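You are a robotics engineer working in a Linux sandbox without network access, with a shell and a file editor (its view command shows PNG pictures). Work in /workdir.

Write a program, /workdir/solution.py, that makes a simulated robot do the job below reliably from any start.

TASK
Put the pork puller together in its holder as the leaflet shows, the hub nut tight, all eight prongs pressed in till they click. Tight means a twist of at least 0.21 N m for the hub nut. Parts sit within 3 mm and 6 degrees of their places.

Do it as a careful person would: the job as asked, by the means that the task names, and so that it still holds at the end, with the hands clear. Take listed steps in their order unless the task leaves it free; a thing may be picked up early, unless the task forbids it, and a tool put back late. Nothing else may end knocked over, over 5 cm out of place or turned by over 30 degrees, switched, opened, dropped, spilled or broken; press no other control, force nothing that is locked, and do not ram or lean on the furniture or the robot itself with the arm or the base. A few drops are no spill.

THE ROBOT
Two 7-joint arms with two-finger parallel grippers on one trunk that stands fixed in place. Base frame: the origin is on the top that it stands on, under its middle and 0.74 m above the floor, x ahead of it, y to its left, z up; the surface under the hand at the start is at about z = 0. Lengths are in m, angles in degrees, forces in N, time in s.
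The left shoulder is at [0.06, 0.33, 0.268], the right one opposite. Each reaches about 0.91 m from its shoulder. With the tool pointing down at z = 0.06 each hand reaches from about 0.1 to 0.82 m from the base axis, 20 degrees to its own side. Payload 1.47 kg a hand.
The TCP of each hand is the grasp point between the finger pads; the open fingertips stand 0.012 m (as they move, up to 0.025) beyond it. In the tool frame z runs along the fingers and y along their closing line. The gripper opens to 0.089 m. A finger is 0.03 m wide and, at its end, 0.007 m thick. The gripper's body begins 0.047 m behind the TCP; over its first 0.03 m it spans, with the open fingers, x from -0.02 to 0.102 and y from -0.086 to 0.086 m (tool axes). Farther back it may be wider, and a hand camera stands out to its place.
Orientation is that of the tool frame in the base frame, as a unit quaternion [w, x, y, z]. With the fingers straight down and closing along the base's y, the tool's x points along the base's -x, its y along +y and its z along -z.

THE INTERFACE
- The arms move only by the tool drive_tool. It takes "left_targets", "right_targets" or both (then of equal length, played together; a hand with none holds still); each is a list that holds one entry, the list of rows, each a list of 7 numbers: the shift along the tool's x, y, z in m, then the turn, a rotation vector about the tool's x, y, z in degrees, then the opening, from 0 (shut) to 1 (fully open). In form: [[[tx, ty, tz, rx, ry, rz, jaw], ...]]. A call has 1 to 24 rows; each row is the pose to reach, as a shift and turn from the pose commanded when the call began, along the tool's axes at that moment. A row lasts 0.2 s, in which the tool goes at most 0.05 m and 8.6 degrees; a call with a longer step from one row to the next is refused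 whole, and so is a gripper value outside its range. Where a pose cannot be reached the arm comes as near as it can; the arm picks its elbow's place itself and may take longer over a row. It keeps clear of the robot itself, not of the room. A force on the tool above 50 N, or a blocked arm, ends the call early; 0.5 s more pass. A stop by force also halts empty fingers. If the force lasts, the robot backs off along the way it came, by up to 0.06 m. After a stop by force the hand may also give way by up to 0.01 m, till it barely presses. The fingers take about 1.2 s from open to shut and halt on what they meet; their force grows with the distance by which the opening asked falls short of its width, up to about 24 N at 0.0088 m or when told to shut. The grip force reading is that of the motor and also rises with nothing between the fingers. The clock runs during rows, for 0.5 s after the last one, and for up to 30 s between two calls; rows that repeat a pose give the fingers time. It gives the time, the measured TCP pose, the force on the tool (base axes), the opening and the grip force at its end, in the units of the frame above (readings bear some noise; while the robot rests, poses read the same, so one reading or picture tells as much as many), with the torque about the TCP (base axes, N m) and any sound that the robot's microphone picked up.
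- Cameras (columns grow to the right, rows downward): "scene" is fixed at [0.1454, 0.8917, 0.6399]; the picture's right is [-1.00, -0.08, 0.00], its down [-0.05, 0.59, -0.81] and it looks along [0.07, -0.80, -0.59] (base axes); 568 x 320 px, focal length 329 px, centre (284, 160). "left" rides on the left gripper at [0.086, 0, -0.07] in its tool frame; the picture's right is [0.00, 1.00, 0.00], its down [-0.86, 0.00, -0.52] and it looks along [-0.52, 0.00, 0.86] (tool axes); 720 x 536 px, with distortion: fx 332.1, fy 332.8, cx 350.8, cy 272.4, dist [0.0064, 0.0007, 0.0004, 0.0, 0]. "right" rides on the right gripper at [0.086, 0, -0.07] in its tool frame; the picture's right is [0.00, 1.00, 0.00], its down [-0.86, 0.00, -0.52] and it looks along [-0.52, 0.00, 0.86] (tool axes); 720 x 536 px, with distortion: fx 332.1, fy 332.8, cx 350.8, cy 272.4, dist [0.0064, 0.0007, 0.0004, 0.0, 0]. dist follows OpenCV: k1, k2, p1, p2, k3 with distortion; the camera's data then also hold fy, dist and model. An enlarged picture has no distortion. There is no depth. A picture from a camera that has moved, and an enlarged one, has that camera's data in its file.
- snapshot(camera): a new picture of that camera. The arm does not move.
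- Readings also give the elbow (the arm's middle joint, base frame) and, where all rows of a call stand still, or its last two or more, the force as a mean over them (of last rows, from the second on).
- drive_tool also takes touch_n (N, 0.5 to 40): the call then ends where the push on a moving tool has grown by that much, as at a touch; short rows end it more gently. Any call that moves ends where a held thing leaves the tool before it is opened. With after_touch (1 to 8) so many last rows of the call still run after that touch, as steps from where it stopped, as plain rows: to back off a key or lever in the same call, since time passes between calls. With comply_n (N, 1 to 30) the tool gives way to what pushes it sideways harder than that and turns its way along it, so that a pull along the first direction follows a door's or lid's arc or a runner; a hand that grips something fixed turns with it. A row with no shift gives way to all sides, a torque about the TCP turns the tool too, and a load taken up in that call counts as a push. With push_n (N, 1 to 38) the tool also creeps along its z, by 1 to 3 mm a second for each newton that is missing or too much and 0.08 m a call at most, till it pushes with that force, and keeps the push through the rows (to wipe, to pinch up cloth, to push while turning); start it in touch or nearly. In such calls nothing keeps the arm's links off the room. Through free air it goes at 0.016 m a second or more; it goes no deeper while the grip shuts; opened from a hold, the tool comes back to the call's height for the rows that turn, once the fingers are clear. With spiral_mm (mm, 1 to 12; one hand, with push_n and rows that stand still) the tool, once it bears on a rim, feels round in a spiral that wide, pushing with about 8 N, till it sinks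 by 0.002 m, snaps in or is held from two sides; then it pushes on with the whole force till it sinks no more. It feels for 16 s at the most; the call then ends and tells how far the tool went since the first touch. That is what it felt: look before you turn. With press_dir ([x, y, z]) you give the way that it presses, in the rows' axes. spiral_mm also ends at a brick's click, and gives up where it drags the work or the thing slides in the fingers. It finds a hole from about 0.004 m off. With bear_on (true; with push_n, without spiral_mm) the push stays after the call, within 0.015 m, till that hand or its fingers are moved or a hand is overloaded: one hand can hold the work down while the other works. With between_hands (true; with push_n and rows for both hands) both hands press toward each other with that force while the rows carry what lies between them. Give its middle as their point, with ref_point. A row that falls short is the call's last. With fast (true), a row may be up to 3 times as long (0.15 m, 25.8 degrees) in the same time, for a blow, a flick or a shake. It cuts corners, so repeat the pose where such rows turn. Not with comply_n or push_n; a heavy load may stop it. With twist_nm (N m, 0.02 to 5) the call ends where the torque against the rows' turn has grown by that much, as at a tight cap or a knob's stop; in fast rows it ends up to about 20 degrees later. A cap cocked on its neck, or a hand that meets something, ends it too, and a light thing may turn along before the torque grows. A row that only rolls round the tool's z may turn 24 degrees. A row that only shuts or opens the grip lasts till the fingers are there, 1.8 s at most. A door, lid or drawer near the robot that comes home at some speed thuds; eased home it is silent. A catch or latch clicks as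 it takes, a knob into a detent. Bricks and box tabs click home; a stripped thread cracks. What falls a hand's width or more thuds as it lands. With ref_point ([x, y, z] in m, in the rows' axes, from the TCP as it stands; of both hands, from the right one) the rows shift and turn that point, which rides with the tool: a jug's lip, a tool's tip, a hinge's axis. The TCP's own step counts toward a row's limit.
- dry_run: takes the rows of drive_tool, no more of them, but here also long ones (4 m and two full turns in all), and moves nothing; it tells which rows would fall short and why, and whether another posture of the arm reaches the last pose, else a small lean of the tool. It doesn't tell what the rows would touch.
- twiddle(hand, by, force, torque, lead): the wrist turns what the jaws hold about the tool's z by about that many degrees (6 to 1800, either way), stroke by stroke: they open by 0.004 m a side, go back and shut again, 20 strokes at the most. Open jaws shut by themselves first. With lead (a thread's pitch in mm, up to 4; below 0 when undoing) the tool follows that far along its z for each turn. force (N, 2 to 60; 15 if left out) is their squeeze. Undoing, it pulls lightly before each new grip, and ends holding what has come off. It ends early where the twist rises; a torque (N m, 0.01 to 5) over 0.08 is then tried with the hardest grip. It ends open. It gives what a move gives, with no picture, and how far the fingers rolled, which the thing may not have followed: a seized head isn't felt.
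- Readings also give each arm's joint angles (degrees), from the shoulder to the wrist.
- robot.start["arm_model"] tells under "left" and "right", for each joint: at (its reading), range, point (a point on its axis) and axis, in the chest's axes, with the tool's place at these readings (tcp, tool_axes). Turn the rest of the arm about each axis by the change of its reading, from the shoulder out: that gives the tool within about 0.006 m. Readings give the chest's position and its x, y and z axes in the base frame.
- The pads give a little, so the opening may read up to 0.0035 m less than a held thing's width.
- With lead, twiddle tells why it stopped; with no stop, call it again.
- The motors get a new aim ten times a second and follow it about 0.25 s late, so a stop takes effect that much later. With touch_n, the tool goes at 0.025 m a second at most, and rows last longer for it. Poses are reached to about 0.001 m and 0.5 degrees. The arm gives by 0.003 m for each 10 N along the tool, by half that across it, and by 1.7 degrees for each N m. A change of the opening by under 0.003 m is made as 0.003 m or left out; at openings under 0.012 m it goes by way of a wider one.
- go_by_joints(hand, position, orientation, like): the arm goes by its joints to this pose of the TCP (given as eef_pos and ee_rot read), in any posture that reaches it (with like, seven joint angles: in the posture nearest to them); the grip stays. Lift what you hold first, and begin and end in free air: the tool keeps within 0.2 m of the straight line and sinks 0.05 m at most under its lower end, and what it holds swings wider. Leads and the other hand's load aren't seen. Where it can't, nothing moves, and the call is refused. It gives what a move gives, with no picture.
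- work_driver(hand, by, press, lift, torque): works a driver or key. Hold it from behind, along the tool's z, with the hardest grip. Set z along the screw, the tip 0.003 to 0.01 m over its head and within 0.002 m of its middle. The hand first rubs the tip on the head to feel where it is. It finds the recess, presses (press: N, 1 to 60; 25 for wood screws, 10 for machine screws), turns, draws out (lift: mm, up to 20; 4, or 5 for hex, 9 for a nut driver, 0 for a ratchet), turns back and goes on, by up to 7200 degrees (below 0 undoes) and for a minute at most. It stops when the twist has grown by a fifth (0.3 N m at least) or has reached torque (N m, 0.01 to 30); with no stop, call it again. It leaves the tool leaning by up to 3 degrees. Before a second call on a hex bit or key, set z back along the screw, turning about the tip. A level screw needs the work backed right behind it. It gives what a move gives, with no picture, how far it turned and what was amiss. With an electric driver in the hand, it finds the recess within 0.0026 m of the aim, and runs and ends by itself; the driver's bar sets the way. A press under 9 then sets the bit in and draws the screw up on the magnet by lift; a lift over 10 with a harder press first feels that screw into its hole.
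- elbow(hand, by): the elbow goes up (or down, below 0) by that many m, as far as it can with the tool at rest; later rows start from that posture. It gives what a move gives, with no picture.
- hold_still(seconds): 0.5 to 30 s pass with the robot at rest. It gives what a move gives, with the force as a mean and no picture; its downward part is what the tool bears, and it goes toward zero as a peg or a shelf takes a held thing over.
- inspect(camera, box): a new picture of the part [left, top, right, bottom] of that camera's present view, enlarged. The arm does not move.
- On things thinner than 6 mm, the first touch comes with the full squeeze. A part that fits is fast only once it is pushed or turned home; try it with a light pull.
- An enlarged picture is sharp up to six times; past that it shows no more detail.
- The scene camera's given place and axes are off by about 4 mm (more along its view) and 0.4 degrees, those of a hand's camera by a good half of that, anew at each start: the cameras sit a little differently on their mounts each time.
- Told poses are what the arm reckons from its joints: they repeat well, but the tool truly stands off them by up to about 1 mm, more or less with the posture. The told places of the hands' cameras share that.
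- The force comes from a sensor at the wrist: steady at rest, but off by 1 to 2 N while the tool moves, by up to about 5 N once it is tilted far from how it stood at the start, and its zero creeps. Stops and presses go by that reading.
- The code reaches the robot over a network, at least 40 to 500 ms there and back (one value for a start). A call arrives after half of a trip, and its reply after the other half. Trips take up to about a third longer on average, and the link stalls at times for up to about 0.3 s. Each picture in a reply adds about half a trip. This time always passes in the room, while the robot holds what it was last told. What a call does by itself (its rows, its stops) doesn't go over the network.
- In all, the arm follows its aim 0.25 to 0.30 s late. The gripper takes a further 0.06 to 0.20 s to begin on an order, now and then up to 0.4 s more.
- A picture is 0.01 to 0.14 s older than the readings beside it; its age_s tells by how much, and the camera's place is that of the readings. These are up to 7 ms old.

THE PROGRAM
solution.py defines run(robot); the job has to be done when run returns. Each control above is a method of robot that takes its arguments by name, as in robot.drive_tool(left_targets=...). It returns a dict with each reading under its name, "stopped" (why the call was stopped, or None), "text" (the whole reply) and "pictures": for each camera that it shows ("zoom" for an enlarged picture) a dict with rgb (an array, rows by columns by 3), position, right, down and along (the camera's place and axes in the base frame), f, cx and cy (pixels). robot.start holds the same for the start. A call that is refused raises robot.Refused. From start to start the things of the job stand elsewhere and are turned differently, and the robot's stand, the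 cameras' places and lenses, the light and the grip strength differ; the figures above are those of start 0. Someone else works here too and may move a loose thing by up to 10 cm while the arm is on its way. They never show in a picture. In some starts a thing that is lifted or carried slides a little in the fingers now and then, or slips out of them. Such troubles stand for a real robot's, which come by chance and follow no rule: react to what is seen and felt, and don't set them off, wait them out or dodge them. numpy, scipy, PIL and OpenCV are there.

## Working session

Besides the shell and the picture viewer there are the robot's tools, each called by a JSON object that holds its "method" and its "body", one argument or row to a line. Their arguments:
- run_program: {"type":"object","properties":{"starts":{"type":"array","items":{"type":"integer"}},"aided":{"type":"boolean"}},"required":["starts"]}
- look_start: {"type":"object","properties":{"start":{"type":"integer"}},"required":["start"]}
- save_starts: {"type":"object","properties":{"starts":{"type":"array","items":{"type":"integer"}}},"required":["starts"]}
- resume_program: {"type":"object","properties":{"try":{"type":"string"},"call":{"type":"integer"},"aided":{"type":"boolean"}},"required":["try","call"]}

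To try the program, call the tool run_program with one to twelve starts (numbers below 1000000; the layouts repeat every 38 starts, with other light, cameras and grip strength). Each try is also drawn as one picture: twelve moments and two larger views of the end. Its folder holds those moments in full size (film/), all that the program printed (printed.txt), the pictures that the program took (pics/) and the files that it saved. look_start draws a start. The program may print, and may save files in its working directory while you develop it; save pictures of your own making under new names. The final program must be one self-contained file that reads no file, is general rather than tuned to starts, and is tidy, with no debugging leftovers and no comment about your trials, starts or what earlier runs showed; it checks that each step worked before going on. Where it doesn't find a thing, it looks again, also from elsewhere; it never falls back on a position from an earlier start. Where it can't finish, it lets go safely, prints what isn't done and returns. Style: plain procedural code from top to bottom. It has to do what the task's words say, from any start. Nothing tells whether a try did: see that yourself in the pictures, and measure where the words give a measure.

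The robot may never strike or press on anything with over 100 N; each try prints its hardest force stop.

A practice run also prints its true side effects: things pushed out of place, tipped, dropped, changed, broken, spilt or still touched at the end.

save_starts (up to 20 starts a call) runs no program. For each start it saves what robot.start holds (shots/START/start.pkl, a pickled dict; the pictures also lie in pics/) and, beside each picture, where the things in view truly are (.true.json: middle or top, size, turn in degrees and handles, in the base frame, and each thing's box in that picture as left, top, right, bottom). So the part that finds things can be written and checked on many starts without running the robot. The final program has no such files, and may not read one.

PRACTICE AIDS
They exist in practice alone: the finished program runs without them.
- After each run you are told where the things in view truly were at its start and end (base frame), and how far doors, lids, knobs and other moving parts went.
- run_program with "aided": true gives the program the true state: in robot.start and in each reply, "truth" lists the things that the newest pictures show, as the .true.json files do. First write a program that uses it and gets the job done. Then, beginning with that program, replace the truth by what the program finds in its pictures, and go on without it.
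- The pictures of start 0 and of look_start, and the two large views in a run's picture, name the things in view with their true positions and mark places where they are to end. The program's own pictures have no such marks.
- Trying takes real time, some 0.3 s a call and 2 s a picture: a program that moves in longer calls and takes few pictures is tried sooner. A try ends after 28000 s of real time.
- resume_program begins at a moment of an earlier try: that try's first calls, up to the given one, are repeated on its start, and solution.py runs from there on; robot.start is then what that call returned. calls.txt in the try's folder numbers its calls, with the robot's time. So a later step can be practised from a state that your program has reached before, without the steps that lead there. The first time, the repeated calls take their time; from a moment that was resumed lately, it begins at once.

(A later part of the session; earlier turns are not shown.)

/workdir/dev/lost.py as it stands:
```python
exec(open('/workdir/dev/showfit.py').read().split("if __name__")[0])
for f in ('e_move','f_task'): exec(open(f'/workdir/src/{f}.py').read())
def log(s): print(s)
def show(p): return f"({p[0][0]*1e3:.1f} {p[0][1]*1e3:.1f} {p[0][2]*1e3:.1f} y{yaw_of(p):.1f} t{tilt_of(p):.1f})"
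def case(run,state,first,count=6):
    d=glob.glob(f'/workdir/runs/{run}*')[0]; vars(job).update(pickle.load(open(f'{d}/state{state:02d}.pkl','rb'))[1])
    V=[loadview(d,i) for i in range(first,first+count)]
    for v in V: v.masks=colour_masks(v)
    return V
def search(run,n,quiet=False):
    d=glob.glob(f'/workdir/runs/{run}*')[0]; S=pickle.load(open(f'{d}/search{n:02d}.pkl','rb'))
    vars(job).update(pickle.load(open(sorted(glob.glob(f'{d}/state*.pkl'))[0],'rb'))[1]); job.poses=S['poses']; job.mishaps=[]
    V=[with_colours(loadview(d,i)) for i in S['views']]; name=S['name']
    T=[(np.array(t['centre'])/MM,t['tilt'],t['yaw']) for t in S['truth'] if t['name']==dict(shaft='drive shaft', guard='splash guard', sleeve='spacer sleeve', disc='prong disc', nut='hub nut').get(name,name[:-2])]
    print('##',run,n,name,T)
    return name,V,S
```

```bash
cd /workdir; cat dev/sview.py; cat dev/stest.py; cat dev/drops.py
```

```text
# python3 dev/sview.py RUN:SEARCHNO ... -> dev/m0.png : crops round the true stray in the three views
exec(open('/workdir/dev/lost.py').read())
def stray_truth(name,S):
    T=[t for t in S['truth'] if t['name']==dict(shaft='drive shaft', guard='splash guard', sleeve='spacer sleeve', disc='prong disc', nut='hub nut').get(name,name[:-2])
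       and all(length(ends_of(o,p).mean(0)-t['centre'])>0.009 for o,p in S['poses'].items() if o in PRONGS)]
    return sorted(T,key=lambda t:length(np.array(t['centre'])[:2]-S['place'][:2]))
if __name__=='__main__':
    rows=[]
    for a in sys.argv[1:]:
        run,n=a.split(':'); name,V,S=search(run,int(n)); T=stray_truth(name,S); c=np.array(T[0]['centre']) if T else S['place']; row=[]
        for v in V:
            p=project(v,c); r=int(0.07*v.focal[0]/length(c-v.pose[0]))
            im=cv2.getRectSubPix(v.rgb[...,::-1].copy(),(2*r,2*r),(float(p[0]),float(p[1]))); im=cv2.resize(np.clip(im*1.3,0,255).astype(np.uint8),(300,300),interpolation=cv2.INTER_CUBIC)
            cv2.putText(im,f'{a} {r/70:.1f}px/mm',(3,14),0,0.45,(255,255,255),1); row.append(im)
        rows.append(np.hstack(row))
    rows+=[0*rows[0]]*(len(rows)%2)
    cv2.imwrite('/workdir/dev/m0.png',np.vstack([np.hstack(rows[k:k+2]) for k in range(0,len(rows),2)]))
# python3 dev/stest.py RUNPREFIX PART(0/1) : replays recorded searches whose stray is inside the cells
exec(open('/workdir/dev/sview.py').read().split("if __name__=='__main__':\n    rows")[0])
import io,contextlib
def log(s): pass
jobs=[(d.split('/')[-1],int(f[-6:-4])) for d in sorted(glob.glob(f'/workdir/runs/{sys.argv[1]}*')) for f in sorted(glob.glob(d+'/search*.pkl'))]
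for run,n in jobs[int(sys.argv[2])::2]:
    S=pickle.load(open(f'/workdir/runs/{run}/search{n:02d}.pkl','rb')); T=stray_truth(S['name'],S)
    if S['place'][2]!=0 or not T or length((T[0]['centre']-S['place'])[:2])>0.14: continue
    with contextlib.redirect_stdout(io.StringIO()): name,V,S=search(run,n)
    t=time.process_time(); cells=open_cells(S['place'],0.16,job.poses['leaflet'])
    R=sorted((fit_stray(name,g,V,bodies()) for g in likely_poses(name,V,job.poses,cells,ground_heights(bodies()))),key=merit_of,reverse=True)
    err=lambda p:min(length(ends_of(name,p).mean(0)-x['centre']) for x in T)/MM
    print(run[2:].replace('_start',':'),n,name[0]+name[-1],(np.array(T[0]['centre'])/MM).astype(int),T[0]['tilt'],'OK ' if R and err(R[0][0])<6 and R[0][1]>FAR_MERIT else 'BAD',' '.join(f'q{q:.2f}/e{err(p):.0f}/t{tilt_of(p):.0f}' for p,q in R[:4]),f'{time.process_time()-t:.0f}s',flush=True)
import sys,glob,re,pickle,numpy as np
for d in sorted(glob.glob(f'/workdir/runs/{sys.argv[1]}*')):
    L=open(d+'/log.txt').read().split('\n'); cur=None; st=d.split('start')[1]
    for l in L:
        if 'DROP' in l or (cur is None and '=== ' in l and 'prong' in l):
            if 'DROP' in l: cur=dict(drop=re.search(r'DROP (.*) at row (\d+) of (\d+)',l).groups(),ev=[],truth=None)
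        elif cur is not None:
            m=re.match(r'\[\d+\] search(\d+) .* truth (.*)',l)
            if m:
                cur['ev'].append('s'+m.group(1))
                if cur['truth'] is None and m.group(2)!='[]': cur['truth']=re.sub(r'array|[\[\]\(\)]|\.0?|np\.float64| +',lambda x:' ' if x.group(0).isspace() else '',m.group(2))
            elif 'truth found' in l:
                e=np.array(re.search(r'mine-true \[(.*?)\]',l).group(1).split(),float); t=re.search(r'tilt (.*)',l).group(1); cur['ev'].append(f'F{np.linalg.norm(e):.0f}mm t{t}')
            elif re.search(r'\] plan ',l): m=re.search(r'(seat|aside) cost (\S+) (\w)\w+ w(\d+) o\d+ lean (\S+)',l); cur['ev'].append(f'{m.group(1)}{float(m.group(2)):.0f}{m.group(3)}{m.group(5)}'+('E' if int(m.group(4))>40 else ''))
            elif 'SETBACK' in l and 'slipped' not in l or 'SETBACK' in l and cur['ev']:
                e='!'+re.sub(r'(the )?(short|long) prong \d ?|the ','',l.split('SETBACK ')[1])[:14]
                if e not in cur['ev'][-1:]: cur['ev'].append(e)
            elif 'OUTCOME' in l:
                n,k,c=cur['drop']; print(st,n[0]+n[-1],f'{k}/{c}','OK ' if l.endswith('ok') else 'BAD',(cur['truth'] or '')[:48],'|',' '.join(cur['ev'])[:130]); cur=None
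```

```bash
cd /workdir && ls && wc -l src/*.py && ls runs 2>/dev/null | tail -5
```

```text
dev
pics
runs
shots
solution.py
src
start0
   88 src/a_head.py
   54 src/b_shapes.py
  273 src/c_fit.py
  288 src/d_find.py
  340 src/e_move.py
  985 src/f_task.py
 2028 total
037_start182
037_start186
037_start187
038_start179
038_start186
```

```bash
cd /workdir && cat src/a_head.py src/b_shapes.py
```

```text
"""Assembles the pork puller in its holder: shaft, guard, sleeve, disc, nut, short and long prongs.

The hand cameras find the parts by colour and measure them by fitting the outlines of their shapes.
A pose is a pair (position, axes); shapes are written in mm, everything else is in m and degrees.
"""
from itertools import product
from types import SimpleNamespace

import cv2
import numpy as np
from scipy.optimize import least_squares
from scipy.spatial.transform import Rotation

MM = 1e-3
UP = np.array([0.0, 0.0, 1.0])


# ---------------------------------------------------------------- geometry

def turn(vector):
    return Rotation.from_rotvec(vector, degrees=True).as_matrix()


def turn_of(axes):
    return Rotation.from_matrix(axes).as_rotvec(degrees=True)


def wrap(angle, period=360):
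    return (angle + period / 2) % period - period / 2


def heading(vector):
    return np.degrees(np.arctan2(vector[1], vector[0]))


def length(vector):
    return np.linalg.norm(vector, axis=-1)


def unit(vector):
    return vector / np.maximum(length(vector), 1e-9)[..., None]


def standing(x, y, z=0.0, yaw=0.0):
    return np.array([x, y, z], float), turn(UP * yaw)


def yaw_of(pose):
    return heading(pose[1][:, 0])


def tilt_of(pose):
    return np.degrees(np.arccos(np.clip(pose[1][2, 2], -1, 1)))


def to_base(pose, points):
    return np.asarray(points) @ pose[1].T + pose[0]


def to_local(pose, points):
    return (np.asarray(points) - pose[0]) @ pose[1]


def chain(first, second):
    return to_base(first, second[0]), first[1] @ second[1]


def inverse(pose):
    return -pose[0] @ pose[1], pose[1].T


# ---------------------------------------------------------------- shapes

def turned(outer, inner=(), at=(0, 0)):
    """A round solid, given by (radius, height) points of its outside and of its bore."""
    return dict(at=np.array([*at, 0]) * MM, outer=np.array(outer) * MM, inner=np.array(inner).reshape(-1, 2) * MM)


def block(x, y, z):
    low, high = np.array([x, y, z]).T * MM
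    return dict(low=low, high=high)


def set_at(shape, place):
    """The shape moved by so many mm."""
    return [{key: value + np.array(place) * MM if key in ('at', 'low', 'high') else value for key, value in solid.items()}
            for solid in shape]


def prong_shape(height):
    return [turned([(3.9, 0), (4.5, 0.6), (4.5, 10), (6, 10), (6, height - 14), (2.9, height - 0.9), (0, height)])]


def around(radius, angle):
    return radius * np.cos(np.radians(angle)), radius * np.sin(np.radians(angle))


SOCKETS = {'short': [around(39, 45 + 90 * k) for k in range(4)], 'long': [around(56, 90 * k) for k in range(4)]}
RACK_PLACES = {'shaft': (-102.5, 0, 14)}
RACK_PLACES.update({f'{kind} prong {k + 1}': (48.1 * k - 37.4, y, 15)
                    for kind, y in (('short', -30.1), ('long', 30.1)) for k in range(4)})
PRONGS = [name for name in RACK_PLACES if 'prong' in name]
SHAPES = {
    'holder': [block((-59.5, 59.5), (-74.6, 74.6), (0, 11.6)), block((-17.9, 17.9), (-17.9, 17.9), (11.6, 51.5)),
               block((-8.5, 8.5), (-8.5, 8.5), (51.5, 51.5)), block((-52.2, -36), (-40.2, 40.2), (11.7, 11.7)),
               *[turned([(4.65, 13.3)], at=(x, y)) for x in (-47.1, 47.1) for y in (-62.1, 62.1)]],
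    'rack': [block((-132.3, 132.3), (-54.8, 54.8), (0, 13.4)),
             turned([(14.9, 13.4), (14.9, 44)], [(9.8, 44)], RACK_PLACES['shaft'][:2]),
             *[turned([(9.4, 13.4), (9.4, 24.6)], at=RACK_PLACES[name][:2]) for name in PRONGS]],
    'leaflet': [block((-210, 210), (0, 0), (0, 320))],
    'shaft': [block((-6, 6), (-6, 6), (1.5, 44.5)),
              turned([(6, 44.5), (6, 50), (12, 50), (12, 58), (6, 58), (6, 137.8), (4, 140.5), (4, 154), (3, 156)])],
    'guard': [turned([(16, 3.3), (16, 22)], [(6.4, 22)]),
              turned([(78, 0), (78, 9.3)], [(6.4, 0), (6.4, 3.3), (75, 3.3), (75, 9.3)])],
    'sleeve': [turned([(12, 0), (12, 36)], [(7.4, 0), (6.4, 1), (6.4, 35), (7.4, 36)])],
    'disc': [turned([(68, 0), (68, 5), (14, 5), (14, 24)], [(6.4, 0), (6.4, 24)]),
             *[turned([(9, 5), (9, 16)], [(5, 14.5), (5.8, 16)], at) for ring in SOCKETS.values() for at in ring]],
    'nut': [turned([(14, 0), (14, 18)], [(4.3, 0), (4.3, 18)])],
    **{name: prong_shape(56 if 'short' in name else 78) for name in PRONGS},
}
LEAFLET_LEAN = turn([-33, 0, 0])
BASES = {'left': np.array([0.06, 0.33, 0]), 'right': np.array([0.06, -0.33, 0])}
ARM_BASE = [turned([(64, 0), (64, 12), (50, 12), (50, 170), (65, 170), (65, 340)])]
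IDLE_ARM = [turned([(135, 120), (135, 650)])]
MAST = [turned([(62, 0), (62, 150)]), block((-250, 10), (-45, 45), (0, 700))]
HAND_BODY = [block((-24, 29), (-55, 55), (-80, -47)), block((-39, 39), (-55, 55), (-160, -80)),
             block((-60, -39), (-22, 22), (-126, -83)), block((39, 73), (-6, 6), (-130, -92)),
             block((73, 102), (-15, 15), (-103, -66)), block((102, 112), (-15, 15), (-98, -73))]
TRUNK = [(MAST, standing(0, 0)), *[(ARM_BASE, standing(*base)) for base in BASES.values()]]


def fingertip(opening):
    """How far the fingertips stand beyond the TCP at this opening."""
    return 0.025 - 0.013 * ((opening - 0.015) / 0.074) ** 2


def finger_shape(opening, width=None):
    """The fingers at the opening, pads first; with a width, all the room that they take as they shut on it."""
    inner, gap, tip = np.array([(width or opening) / 2, opening / 2, fingertip(width or opening)]) / MM
    layers = ((16, 7.5, 46, 0), (9, 15, 46, 9), (15, 22, 72, 42), (9, 38, 72, 51), (8, 54, 92, 62))
    return [block((-half, half), sorted((side * inner, side * (gap + thick))), (tip - back, tip - front))
            for half, thick, back, front in layers for side in (-1, 1)]
```

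```bash
cd /workdir && cat src/c_fit.py
```

```text
def inside(shape, points, margin):
    """Which of the points lie in the shape when it is grown by the margin."""
    found = np.zeros(points.shape[:-1], bool)
    for solid in shape:
        if 'low' in solid:
            found |= ((points > solid['low'] - margin) & (points < solid['high'] + margin)).all(-1)
            continue
        outer, inner = solid['outer'], solid['inner']
        r, z = np.hypot(points[..., 0] - solid['at'][0], points[..., 1] - solid['at'][1]), points[..., 2] - solid['at'][2]
        near = (z > outer[0, 1] - margin) & (z < outer[-1, 1] + margin) & (r < outer[:, 0].max() + margin)
        r, height = r[near], z[near]
        hit = r < np.interp(height, outer[:, 1], outer[:, 0]) + margin
        if len(inner):
            hit &= r > np.interp(height, inner[:, 1], inner[:, 0]) - margin
        found[near] |= hit
    return found


def distance(shape, points):
    """How far each point lies from the shape, with its bores filled."""
    gaps = []
    for solid in shape:
        if 'low' in solid:
            gaps.append(length(np.maximum(np.maximum(solid['low'] - points, points - solid['high']), 0)))
            continue
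        local, outer = points - solid['at'], solid['outer']
        r, z = length(local[..., :2]), local[..., 2]
        gaps += [np.hypot(np.maximum(r - max(r0, r1), 0), z - np.clip(z, z0, z1))
                 for (r0, z0), (r1, z1) in zip(outer, outer[1:]) if z1 > z0]
    return np.min(gaps, axis=0)


def skin(shape, spacing):
    """Points on the outside of a shape."""
    points = []
    for solid in shape:
        if 'low' in solid:
            ticks = [np.linspace(low, high, int((high - low) / spacing) + 2)
                     for low, high in zip(solid['low'], solid['high'])]
            grid = np.stack(np.meshgrid(*ticks), -1).reshape(-1, 3)
            points.append(grid[((grid == solid['low']) | (grid == solid['high'])).any(1)])
            continue
        profile = np.vstack([solid['outer'][0] * [0, 1], solid['outer']])
        rings = [ring for first, second in zip(profile, profile[1:])
                 for ring in np.linspace(first, second, int(length(second - first) / spacing) + 2)[1:]]
        points += [ring_points(solid['at'] + UP * z, r, spacing)[:, :3] for r, z in rings]
    return np.vstack(points)


def height_of(name):
    return max(solid['outer'][-1, 1] for solid in SHAPES[name] if 'outer' in solid)


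def radius_of(name):
    return max(solid['outer'][:, 0].max() for solid in SHAPES[name] if 'outer' in solid)


def ends_of(name, pose):
    return to_base(pose, [0 * UP, height_of(name) * UP])


def flipped(name, pose):
    return chain(pose, (height_of(name) * UP, turn([180, 0, 0])))


def line_points(start, end, spacing):
    """Points along a line, each followed by the line's direction."""
    step = np.subtract(end, start)
    count = int(round(length(step) / spacing))
    along = (np.arange(count)[:, None] + 0.5) / max(count, 1)
    return np.hstack([start + along * step, np.tile(step / max(length(step), 1e-9), (count, 1))])


def ring_points(middle, radius, spacing):
    angle = np.linspace(0, 2 * np.pi, max(8, int(2 * np.pi * radius / spacing)), endpoint=False)
    cos, sin, zero = np.cos(angle), np.sin(angle), 0 * angle
    return np.hstack([middle + radius * np.c_[cos, sin, zero], np.c_[-sin, cos, zero]])


def shape_edges(shape, eye, spacing):
    """Creases and silhouettes of a shape seen from the eye, in the shape's frame."""
    edges = []
    for solid in shape:
        if 'low' in solid:
            corners = np.array([solid['low'], solid['high']])
            for axis in range(3):
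                for i, j in ((0, 0), (0, 1), (1, 0), (1, 1)):
                    ends = corners.copy()
                    ends[:, axis - 1], ends[:, axis - 2] = corners[i, axis - 1], corners[j, axis - 2]
                    edges.append(line_points(*ends, 2 * spacing))
            continue
        at, outer = solid['at'], solid['outer']
        edges += [ring_points(at + UP * z, r, spacing) for r, z in np.vstack([outer, solid['inner']]) if r > 0]
        sight = eye - at
            if z1 - z0 > spacing:
                cosine = (r0 + (r1 - r0) * (sight[2] - z0) / (z1 - z0)) / length(sight[:2])
                for side in (-1, 1) if abs(cosine) < 1 else ():
                    out = turn(UP * (heading(sight) + side * np.degrees(np.arccos(cosine))))[:, 0]
                    edges.append(line_points(at + out * r0 + UP * z0, at + out * r1 + UP * z1, spacing))
    return np.vstack(edges)


def unhidden(points, eye, bodies):
    """Which of the points can be seen from the eye past the bodies, pairs of shape and pose."""
    ways = (eye - points) / length(eye - points)[:, None]
    steps = np.r_[0.3, 0.6, 1, 1.5, np.arange(2, 30, 1.5), np.arange(30, length(eye - points).max(initial=0) / MM, 5)] * MM
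    rays = points[:, None] + steps[:, None] * ways[:, None]
    clear = np.ones(len(points), bool)
    for shape, pose in bodies:
        clear[clear] = ~inside(shape, to_local(pose, rays[clear]), -0.1 * MM).any(1)
    return clear


# ---------------------------------------------------------------- measuring in pictures

def project(view, points):
    local = to_local(view.pose, points)
    flat = local[..., :2] / np.maximum(local[..., 2:], 1e-3)
    flat = flat * (1 + view.bulge * (flat ** 2).sum(-1, keepdims=True))
    return flat * view.focal + view.centre


def in_picture(view, pixels):
    return ((pixels > 3) & (pixels < np.array(view.rgb.shape[1::-1]) - 4)).all(-1)


def sample(image, pixels):
    pixels = np.asarray(pixels, np.float32)
    return cv2.remap(image, pixels[..., 0], pixels[..., 1], cv2.INTER_LINEAR, borderMode=cv2.BORDER_REPLICATE)


def prepare(view):
    """Adds a smoothed picture, its noise and a field of edge directions that ignores contrast."""
    view.smooth = cv2.GaussianBlur(np.sqrt(view.rgb.astype(np.float32) + 8), (0, 0), 1.0)
    gx, gy = (cv2.Sobel(view.smooth, cv2.CV_32F, *order, scale=0.125) for order in ((1, 0), (0, 1)))
    xx, yy, xy = (gx * gx).sum(2), (gy * gy).sum(2), (gx * gy).sum(2)
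    view.noise = max(float(np.sqrt(np.median(xx + yy))), 0.012)
    view.field = np.dstack([xx - yy, 2 * xy]) / (xx + yy + (3 * view.noise) ** 2)[..., None]
    return view


def visible_edges(view, shape, pose, others=()):
    """Points on the edges of a placed shape that the view shows, and the edges' normals in the picture."""
    eye = view.pose[0]
    spacing = max(1.0 * MM, 7 * length(pose[0] - eye) / view.focal[0])
    edges = shape_edges(shape, to_local(pose, eye), min(spacing, 4 * MM))
    points, ways = to_base(pose, edges[:, :3]), edges[:, 3:] @ pose[1].T
    keep = in_picture(view, project(view, points))
    keep[keep] = unhidden(points[keep], eye, [(shape, pose), *view.screens, *others])
    points, ways = points[keep], ways[keep]
    along = project(view, points + ways * 1e-4) - project(view, points)
    return points, along[:, ::-1] * [1, -1] / (length(along)[:, None] + 1e-12)


def edge_offsets(view, pixels, normals, reach):
    """For each pixel, how far along its normal the best edge lies, and how clear that edge is (0 to 1)."""
    steps = np.arange(-reach - 1, reach + 1.01, 0.5)
    across = pixels[:, None] + steps[:, None] * normals[:, None]
    along = (normals[:, ::-1] * [1, -1])[:, None]
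    profile = sum(sample(view.smooth, across + side * along) for side in (-2, 0, 2)) / 3
    slope = length(profile[:, 2:] - profile[:, :-2]) / view.noise
    steps = steps[1:-1]
    peak = (slope[:, 1:-1] >= slope[:, :-2]) & (slope[:, 1:-1] >= slope[:, 2:])
    merit = peak * slope[:, 1:-1] / (slope[:, 1:-1] + 3) * (1 - 0.5 * (steps[1:-1] / reach) ** 2)
    best, rows = merit.argmax(1) + 1, np.arange(len(pixels))
    before, top, after = slope[rows, best - 1], slope[rows, best], slope[rows, best + 1]
    offsets = steps[best] + np.clip(0.25 * (before - after) / np.minimum(before - 2 * top + after, -1e-6), -0.5, 0.5)
    return offsets, peak[rows, best - 1] * top ** 2 / (top ** 2 + 6)


def doubled(normals):
    return np.c_[normals[:, 0] ** 2 - normals[:, 1] ** 2, 2 * normals[:, 0] * normals[:, 1]].astype(np.float32)


def edges_met(view, pixels, normals):
    """For each pixel, how surely an edge passes through it across its normal (0 to 1)."""
    offsets, clear = edge_offsets(view, pixels, normals, 2)
    field = sample(view.field, (pixels + offsets[:, None] * normals)[None])[0]
    return clear * (abs(offsets) < 1.2) * ((field * doubled(normals)).sum(1) > 0.8 * length(field))


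def pixel_slopes(pixels_at, values, spread):
    """The pixels at the values, and how they move with each value per unit of its spread."""
    pixels = pixels_at(values)
    nudges = np.diag(spread * 1e-3)
    slopes = [[(moved - here) * 1e3 for moved, here in zip(pixels_at(values + nudge), pixels)] for nudge in nudges]
    return pixels, [np.stack(of_view, -1) for of_view in zip(*slopes)]


def settle(views, normals, pixels_at, values, spread, reaches=(5, 3, 2, 2)):
    """Moves the values, kept near zero by their spread, till the model's pixels lie on edges.

    Returns them with the share of the model's edge points that are met.
    """
    for reach in reaches:
        pixels, slopes = pixel_slopes(pixels_at, values, spread)
        offsets, clear = np.hstack([edge_offsets(*found, reach) for found in zip(views, pixels, normals)])
        rates = np.einsum('nik,ni->nk', np.vstack(slopes), np.vstack(normals))
        prior, step = values / np.maximum(spread, 1e-12), np.zeros(len(values))
        for _ in range(6):
            weights = 0.2 * clear / (1 + ((offsets - rates @ step) / (0.3 * reach)) ** 2)
            weighted = rates.T * weights
            step = np.linalg.solve(weighted @ rates + np.eye(len(values)), weighted @ offsets - prior)
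        values = values + step * spread
    met = np.hstack([edges_met(*found) for found in zip(views, pixels_at(values), normals)])
    return values, float(met.sum() / (len(met) + 10))


def grid_starts(views, normals, pixels_at, search):
    """The few best values on a grid that spans the search range, and the grid's pitch in pixels."""
    pixels, slopes = pixel_slopes(pixels_at, 0 * search, search)
    spans = np.percentile(abs(np.einsum('nik,ni->nk', np.vstack(slopes), np.vstack(normals))), 85, axis=0)
    pitch = 2.0
    while np.prod(2 * (spans // pitch) + 1) > 12000:
        pitch *= 1.15
    ticks = [np.linspace(-1, 1, 2 * int(n) + 1) if n else [0] for n in spans // pitch]
    grid = np.stack(np.meshgrid(*ticks), -1).reshape(-1, len(search)).astype(np.float32)
    support = 0
    for view, here, slope, normal in zip(views, pixels, slopes, normals):
        few = slice(None, None, len(here) // 300 + 1)
        moved = (grid @ slope[few].reshape(-1, len(search)).T.astype(np.float32)).reshape(len(grid), -1, 2)
        field = sample(cv2.GaussianBlur(view.field, (0, 0), 0.5 * pitch), moved + here[few].astype(np.float32))
        support = support + field.reshape(len(grid), -1) @ doubled(normal[few]).ravel()
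    starts = []
    for _ in range(3):
        starts.append(grid[support.argmax()])
        support[(abs(grid - starts[-1]) * spans < 2.5 * pitch).all(1)] = -np.inf
    return [start * search for start in starts], pitch


def shifted(pose, values, frame):
    """The pose after a shift and a turn (six values) along and about the axes of the frame."""
    spin = turn(frame[1] @ values[3:])
    return frame[0] + frame[1] @ values[:3] + spin @ (pose[0] - frame[0]), spin @ pose[1]


def merit_of(result):
    return result[1]


def fit(views, shape, pose, spread, search=None, frame=None, others=()):
    """Fits a shape to the views from a rough pose; returns the pose and the share of its edges that are met.

    Spread (how far each value is free) and search (how far it is scanned) are three shifts in mm and three
    turns in degrees, in the frame, which is upright at the pose unless given.
    """
    units = np.array([MM, MM, MM, 1, 1, 1])
    frame = frame or (pose[0], np.eye(3))

    def model(start):
        placed = shifted(pose, start, frame)
        found = [(view, *visible_edges(view, shape, placed, others)) for view in views]
        found = [(view, to_local(placed, points), normals) for view, points, normals in found if len(points) > 15]

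        def pixels_at(values):
            moved = shifted(pose, values, frame)
            return [project(view, to_base(moved, points)) for view, points, _ in found]
        return [view for view, _, _ in found], [normals for _, _, normals in found], pixels_at

    starts, pitch = [np.zeros(6)], 4
    if search is not None and (seen := model(starts[0]))[0]:
        found, pitch = grid_starts(*seen, np.array(search) * units)
        starts += found
    best = np.zeros(6), 0.0
    for start in starts:
        seen = model(start)
        if seen[0]:
            result = settle(*seen, start, np.array(spread) * units, (np.ceil(pitch) + 2, 4, 3, 2, 2))
            best = max(best, result, key=merit_of)
    return shifted(pose, best[0], frame), best[1]
```

```bash
cd /workdir && cat src/d_find.py
```

```text
# ---------------------------------------------------------------- finding things by colour

def blank_out(mask, view, shape, pose):
    for solid in shape:
        points = to_base(pose, skin([solid], 0.02))
        points = points[to_local(view.pose, points)[:, 2] > 0.25 * length(points - view.pose[0])]
        if len(points):
            cv2.fillConvexPoly(mask, cv2.convexHull(np.int32(project(view, points))), 0)


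def colour_masks(view):
    """Masks of the table's green, the parts' colours, and of all that the robot leaves in sight."""
    logs = np.log(cv2.GaussianBlur(view.rgb.astype(np.float32), (0, 0), 1.0) + 4)
    red, blue = logs[..., 0] - logs[..., 1], logs[..., 2] - logs[..., 1]
    seen = np.ones(red.shape, np.uint8)
    seen[-20:] = 0
    for shape, pose in view.screens + TRUNK:
        blank_out(seen, view, shape, pose)
    greenish = (red + blue < -0.2) & (red < 0.03) & (blue > -0.55)
    table = (np.median(red[greenish]), np.median(blue[greenish])) if greenish.mean() > 0.05 else (-0.15, -0.23)
    red, blue = red - table[0], blue - table[1]
    masks = {'seen': cv2.erode(seen, np.ones((11, 11))) > 0,
             'green': (red + blue < 0.2) & (abs(red - blue) < 0.2),
             'red': (red > 0.4) & (blue > -0.1),
             'yellow': (red > 0.18) & (blue < -0.28)}
    masks['grey'] = ~(masks['green'] | masks['red'] | masks['yellow'])
    return {colour: (mask & masks['seen']).astype(np.float32) for colour, mask in masks.items()}


CELL = 4 * MM
MAP = np.stack(np.meshgrid(np.arange(-0.2, 0.85, CELL), np.arange(-1, 1, CELL), [8 * MM], indexing='ij'), -1)[:, :, 0]


def table_map(views, height=0.0):
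    """The views' colour masks laid on the table; green seen from anywhere beats what hides it from elsewhere."""
    layers = dict.fromkeys(views[0].masks, 0)
    for view in views:
        pixels = project(view, MAP + UP * height)
        for colour, mask in view.masks.items():
            layers[colour] = np.maximum(layers[colour], sample(mask, pixels) * in_picture(view, pixels))
    return {colour: layer if colour in ('green', 'seen') else layer * (1 - layers['green'])
            for colour, layer in layers.items()}


def footprint_guesses(layers, colour, reach_of, yaws):
    """The best few places and yaws for a patch of a colour with green around it.

    reach_of(x, y) tells how many mm a point of the thing's frame lies outside the patch (nan: no matter).
    """
    ticks = np.arange(-62, 63) * CELL
    offsets = np.stack(np.meshgrid(ticks, ticks, [0], indexing='ij'), -1)[:, :, 0]
    best, best_yaw = np.full(MAP.shape[:2], -1.0), np.zeros(MAP.shape[:2])
    for yaw in yaws:
        local = offsets @ turn(UP * yaw) / MM
        reach = reach_of(local[..., 0], local[..., 1])
        patch, rim = (reach < -2) & (reach > -40), (reach > 4) & (reach < 24)
        score = (cv2.filter2D(layers[colour] - layers['green'], -1, patch / patch.sum())
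                 + cv2.filter2D(layers['green'] - layers[colour], -1, rim / rim.sum()))
        best_yaw[score > best] = yaw
        best = np.maximum(best, score)
    guesses = []
    least = max(0.6, 0.75 * best.max())
    while len(guesses) < 3 and best.max() > least:
        cell = np.unravel_index(best.argmax(), best.shape)
        guesses.append((*MAP[cell][:2], best_yaw[cell]))
        best[length(MAP - MAP[cell]) < 0.06] = -1
    return guesses


def on_plane(view, pixel, height):
    way = view.pose[1] @ np.r_[(pixel - view.centre) / view.focal, 1]
    return view.pose[0] + way * (height - view.pose[0][2]) / min(way[2], -0.05)


def yellow_spots(view, height):
    """The middles of small yellow patches with table around them."""
    count, labels, _, middles = cv2.connectedComponentsWithStats(view.masks['yellow'].astype(np.uint8))
    spots = []
    for label in range(1, count):
        patch, spot = (labels == label).astype(np.uint8), on_plane(view, middles[label], height)
        area = patch.sum() * (length(spot - view.pose[0]) / view.focal[0] / MM) ** 2
        rim = cv2.dilate(patch, np.ones((15, 15))) > cv2.dilate(patch, np.ones((7, 7)))
        if 200 < area < 3500 and view.masks['green'][rim].mean() > 0.3:
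            spots.append(spot)
    return spots


def rough_poses(name, views):
    """Poses that the colours suggest for a thing, each with the range (mm, degrees) to search around it."""
    if name in ('sleeve', 'nut'):
        height = SHAPES[name][0]['outer'][-1, 1] * 0.6
        return [(standing(*spot[:2]), 8, 0) for view in views for spot in yellow_spots(view, height)]
    layers = table_map(views)
    if name in ('guard', 'disc'):
        colour, radius, yaws = ('red', 78, [0]) if name == 'guard' else ('grey', 68, [0, 30, 60])
        guesses = footprint_guesses(layers, colour, lambda x, y: np.hypot(x, y) - radius, [0])
        return [(standing(x, y, 0, yaw), 12, 15 * (name == 'disc')) for x, y, _ in guesses for yaw in yaws]
    if name == 'leaflet':
        guesses = footprint_guesses(layers, 'grey', lambda x, y: np.where(y < 40, np.maximum(abs(x) - 210, -y), np.nan),
                                    range(-135, -44, 3))
        return [(chain(standing(x, y, 0, yaw), (0 * UP, LEAFLET_LEAN)), 30, 4) for x, y, yaw in guesses]
    half = SHAPES[name][0]['high'] / MM
    guesses = footprint_guesses(layers, 'grey', lambda x, y: np.maximum(abs(x) - half[0], abs(y) - half[1]),
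                                range(0, 180, 5))
    return [(standing(x, y, 0, yaw + flip), 12, 6) for x, y, yaw in guesses for flip in (0, 180)]


def candidates(name, shape, views, others=()):
    """Poses of a thing that fit the views, with their merit, the best first."""
    found = []
    for pose, shift, spin in rough_poses(name, views):
        ranges = [shift, shift, 0, 0, 0, spin]
        counts = np.array([len(visible_edges(view, shape, pose, others)[0]) for view in views])
        fits = [fit([views[k]], shape, pose, ranges, ranges, others=others) for k in np.argsort(-counts)[:2]]
        weights = np.sort(counts)[::-1][:2] + 1
        merits = np.array([merit for _, merit in fits])
        found.append((fits[np.argmax(merits * weights)][0], merits @ weights / weights.sum()))
    return sorted(found, key=merit_of, reverse=True)


# ---------------------------------------------------------------- finding a part that may lie any way

COLOURS = {'guard': 'red', 'disc': 'grey', 'sleeve': 'yellow', 'nut': 'yellow'}
KEYED = ('shaft', 'disc')


def ground_heights(others):
    """How high things reach over each cell of the map: all of them, and only those lower than the fitted guard."""
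    heights, levels = np.zeros((2, *MAP.shape[:2])), np.arange(0.5, 220, 1.5) * MM
    for shape, pose in others:
        near = length((MAP - pose[0])[..., :2]) < 0.15
        columns = (MAP[near] * [1, 1, 0])[:, None] + levels[:, None] * UP
        for layer in heights[:1 + (pose[0][2] < 0.07)]:
            layer[near] = np.maximum(layer[near], (inside(shape, to_local(pose, columns), 0) * levels).max(1))
    return heights


def open_cells(place, radius, leaflet):
    """The cells around the place, but for those under the leaflet and the robot."""
    beside = to_local(standing(*leaflet[0], yaw_of(leaflet)), MAP)
    free = (length((MAP - place)[..., :2]) < radius) & (MAP[..., 0] > -0.05) & (MAP[..., 0] < 0.7)
    free &= (beside[..., 1] < 0) | (abs(beside[..., 0]) > 0.22)
    for base in (*BASES.values(), 0):
        free &= length(MAP - base) > 0.07
    return np.argwhere(free)


def tilt_step(name):
    """The step between tilts that moves the part's ends by about two cells."""
    return 90 / np.ceil(max(height_of(name) / 2, radius_of(name)) * np.pi / 4 / CELL)


def attitudes(name):
    step, steepest = tilt_step(name), 45 if name in ('guard', 'disc') else 91 if name in COLOURS else 130
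    return [turn(UP * azimuth) @ turn([0, -tilt, 0]) for tilt in np.arange(0, steepest, step)
            for azimuth in np.linspace(0, 360, int(360 * np.sin(np.radians(tilt)) / step) + 1, endpoint=False)]


def resting_places(points, ahead, cells, grounds):
    """Lets a part, given by points about its middle, down on the grounds at each cell.

    Returns its middles where it is then borne both ahead of the middle and behind it.
    """
    points, strides, middles = points[np.argsort(points[:, 2])], [MAP.shape[1], 1], []
    underside = points[np.unique(np.round(points[:, :2] / (2 * CELL)), axis=0, return_index=True)[1]]
    steps, front = np.round(underside[:, :2] / CELL).astype(int) @ strides, underside @ ahead > 0
    for ground in grounds:
        rises = ground.ravel()[(cells @ strides)[:, None] + steps] - underside[:, 2]
        steady = abs(rises[:, front].max(1) - rises[:, ~front].max(1)) < 6 * MM
        middles.append(np.c_[MAP[tuple(cells.T)][:, :2], rises.max(1)][steady])
    return np.unique(np.vstack(middles), axis=0)


def strange_edges(view, known):
    """For eight directions, how clear an edge passes near each pixel, but for the edges of known things."""
    free = view.masks['seen'].copy()
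    for name, pose in known.items():
        points, normals = visible_edges(view, SHAPES[name], pose)
        pixels, along = project(view, points), normals[:, ::-1] * [7, -7]
        cv2.polylines(free, np.int32(np.stack([pixels - along, pixels + along], 1)), False, 0, 7)
        if name in ('leaflet', 'shaft', *PRONGS):
            blank_out(free, view, SHAPES[name], pose)
    angles, near = np.arange(8) * np.pi / 4, cv2.getStructuringElement(cv2.MORPH_ELLIPSE, (9, 9))
    return np.array([cv2.dilate(np.float32(free * (view.field @ [-np.cos(a), -np.sin(a)])), near) for a in angles])


def half_outline(name):
    """Edge points of the part's round body, about its middle, on one side of it."""
    body = [solid for solid in SHAPES[name][:2] if 'outer' in solid and not solid['at'].any()]
    if name == 'shaft':
        body.append(turned([(7, 1.5), (7, 44.5)]))
    edges = shape_edges(body, np.array([9.0, 0, 0]), 3 * MM) - np.r_[0, 0, height_of(name) / 2, 0, 0, 0]
    edges = edges[(edges[:, 1] > 0) & ((abs(edges[:, 5]) > 0.5) | (edges[:, 0] > 3.5 * MM) | (name in COLOURS))]
    return edges[np.linspace(0, len(edges) - 1, 30).astype(int)]


def outline_support(view, strange, colour, edges, middles, axis):
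    """How well the view bears out both sides of a round part about each of the middles."""
    across, met = unit(np.cross(axis, view.pose[0] - middles)), []
    for side in (-1, 1):
        frames = np.stack([np.cross(across, axis), side * across, axis + 0 * across], 1)
        points = middles[:, None] + edges[:, :3] @ frames
        pixels = project(view, points)
        ways = project(view, points + edges[:, 3:] * MM @ frames) - pixels
        x, y = np.moveaxis(np.clip(pixels + 0.5, 0, np.array(view.rgb.shape[1::-1]) - 1).astype(int), -1, 0)
        bins = np.round(np.arctan2(ways[..., 1], ways[..., 0]) * 8 / np.pi).astype(int) % 8
        met.append(strange[bins, y, x] * in_picture(view, pixels))
        if colour:
            met[-1] += 0.4 * sample(view.masks[colour], project(view, middles[:, None] + 0.7 * edges[:, :3] @ frames))
    return (np.min(met, axis=0) + np.mean(met, axis=0)).mean(1) / 2


def best_two(merits):
    return np.sort(merits, axis=0)[-2:].mean(0)


def likely_poses(name, views, known, cells, grounds):
    """The few poses over the cells, standing, lying or leaning, in which the part best explains the views."""
    half, edges = UP * height_of(name) / 2, half_outline(name)
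    points, stranges = skin(SHAPES[name], 6 * MM) - half, [strange_edges(view, known) for view in views]
    found, poses = [], []
    for axes in attitudes(name):
        middles = resting_places(points @ axes.T, np.cross(axes[:, 1], UP), cells, grounds)
        if not len(middles):
            continue
        for stride, count in ((7, 150), (1, 10)):
            scores = best_two([outline_support(view, strange, COLOURS.get(name), edges[stride // 2::stride], middles, axes[:, 2])
                               for view, strange in zip(views, stranges)])
            best = np.argsort(-scores)[:count]
            middles, scores = middles[best], scores[best]
        found += [(score, (middle - axes @ half, axes)) for score, middle in zip(scores, middles)]
    for score, pose in sorted(found, key=lambda entry: -entry[0]):
        if len(poses) < 8 and all(length(ends_of(name, pose) - ends_of(name, other)).max() > 0.015 for other in poses):
            poses.append(pose)
            log(f'   lead {score:.2f} {show(pose)} axis {pose[1][:, 2]}')  #D
    return poses


def fit_roll(views, name, pose, others):
    """Finds how the shaft or the disc is turned about its own axis."""
    rolled = [chain(pose, standing(0, 0, 0, roll)) for roll in range(-45, 45, 10)]
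    return max((fit(views, SHAPES[name], start, [0.5, 0.5, 0, 0, 0, 5], [0, 0, 0, 0, 0, 5], start, others)
                for start in rolled), key=merit_of)


def laid_flat(name, pose):
    """The pose standing or lying on the bare table that is closest to the given one."""
    tilt = 0 if tilt_of(pose) < 45 else 94.2 if name == 'shaft' else 90
    axes = turn(unit(np.cross(UP, pose[1][:, 2])) * (tilt - tilt_of(pose))) @ pose[1]
    lowest = (skin(SHAPES[name], 4 * MM) @ axes[2]).min() if tilt else 0
    return np.r_[(ends_of(name, pose).mean(0) - axes[:, 2] * height_of(name) / 2)[:2], -lowest], axes


def evidence(view, name, pose, others):
    """How well the view bears out the part: by its colour, and by edges that do not run on past its ends."""
    here, before, behind = (fit([view], SHAPES[name], chain(pose, standing(0, 0, shift * height_of(name))),
                                [1, 1, 1, 0.5, 0.5, 0], others=others)[1] for shift in (0, -1.2, 1.2))
    if name in COLOURS:
        pixels = project(view, to_base(pose, skin(SHAPES[name], 4 * MM)))
        return here * min(3 * sample(view.masks[COLOURS[name]], pixels[None]).mean(), 1)
    return here - max(min(before, behind) - 0.1, 0)


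def at_rest(name, pose, others):
    """Tells whether the part is borne both ahead of its middle and behind it, and isn't sunk in the table."""
    points = to_base(pose, skin(SHAPES[name], 3 * MM))
    gaps = np.min([points[:, 2], *[distance(shape, to_local(place, points)) for shape, place in others]], axis=0)
    ahead = (points - ends_of(name, pose).mean(0)) @ turn(UP * heading(pose[1][:, 2]))[:, 0] > 0
    return max(abs(gaps[ahead].min()), abs(gaps[~ahead].min())) < 2.5 * MM


def fit_stray(name, guess, views, others):
    """Fits a part that may lie any way. Its merit is that in the two views that show it best."""
    shape, ranges = SHAPES[name], [5, 5, 8, 0.7 * tilt_step(name), 0.7 * tilt_step(name), 0]
    pose, merit = fit(views, shape, guess, ranges, ranges, (ends_of(name, guess).mean(0), guess[1]), others)
    flat = laid_flat(name, pose)
    points = to_base(flat, skin(shape, 4 * MM))
    if (length(ends_of(name, flat) - ends_of(name, pose)).max() < 10 * MM and abs(tilt_of(flat) - tilt_of(pose)) < 14
            and not any(inside(other, to_local(place, points), -2 * MM).any() for other, place in others)):
        ranges = [6, 6, 0, 0, 0, 4 * (tilt_of(flat) > 45)]
        flat, flat_merit = fit(views, shape, flat, ranges, ranges, (ends_of(name, flat).mean(0), np.eye(3)), others)
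        pose = flat if flat_merit > 0.75 * merit else pose
    if name in KEYED:
        pose, _ = fit_roll(views, name, pose, others)
    merits = [evidence(view, name, pose, others) for view in views]
    log(f'   stray {show(pose)} mid {ends_of(name, pose).mean(0) / MM} axis {pose[1][:, 2]} q {np.array(merits)}')  #D
    return pose, best_two(merits) * (1 if at_rest(name, pose, others) else 0.8)
```

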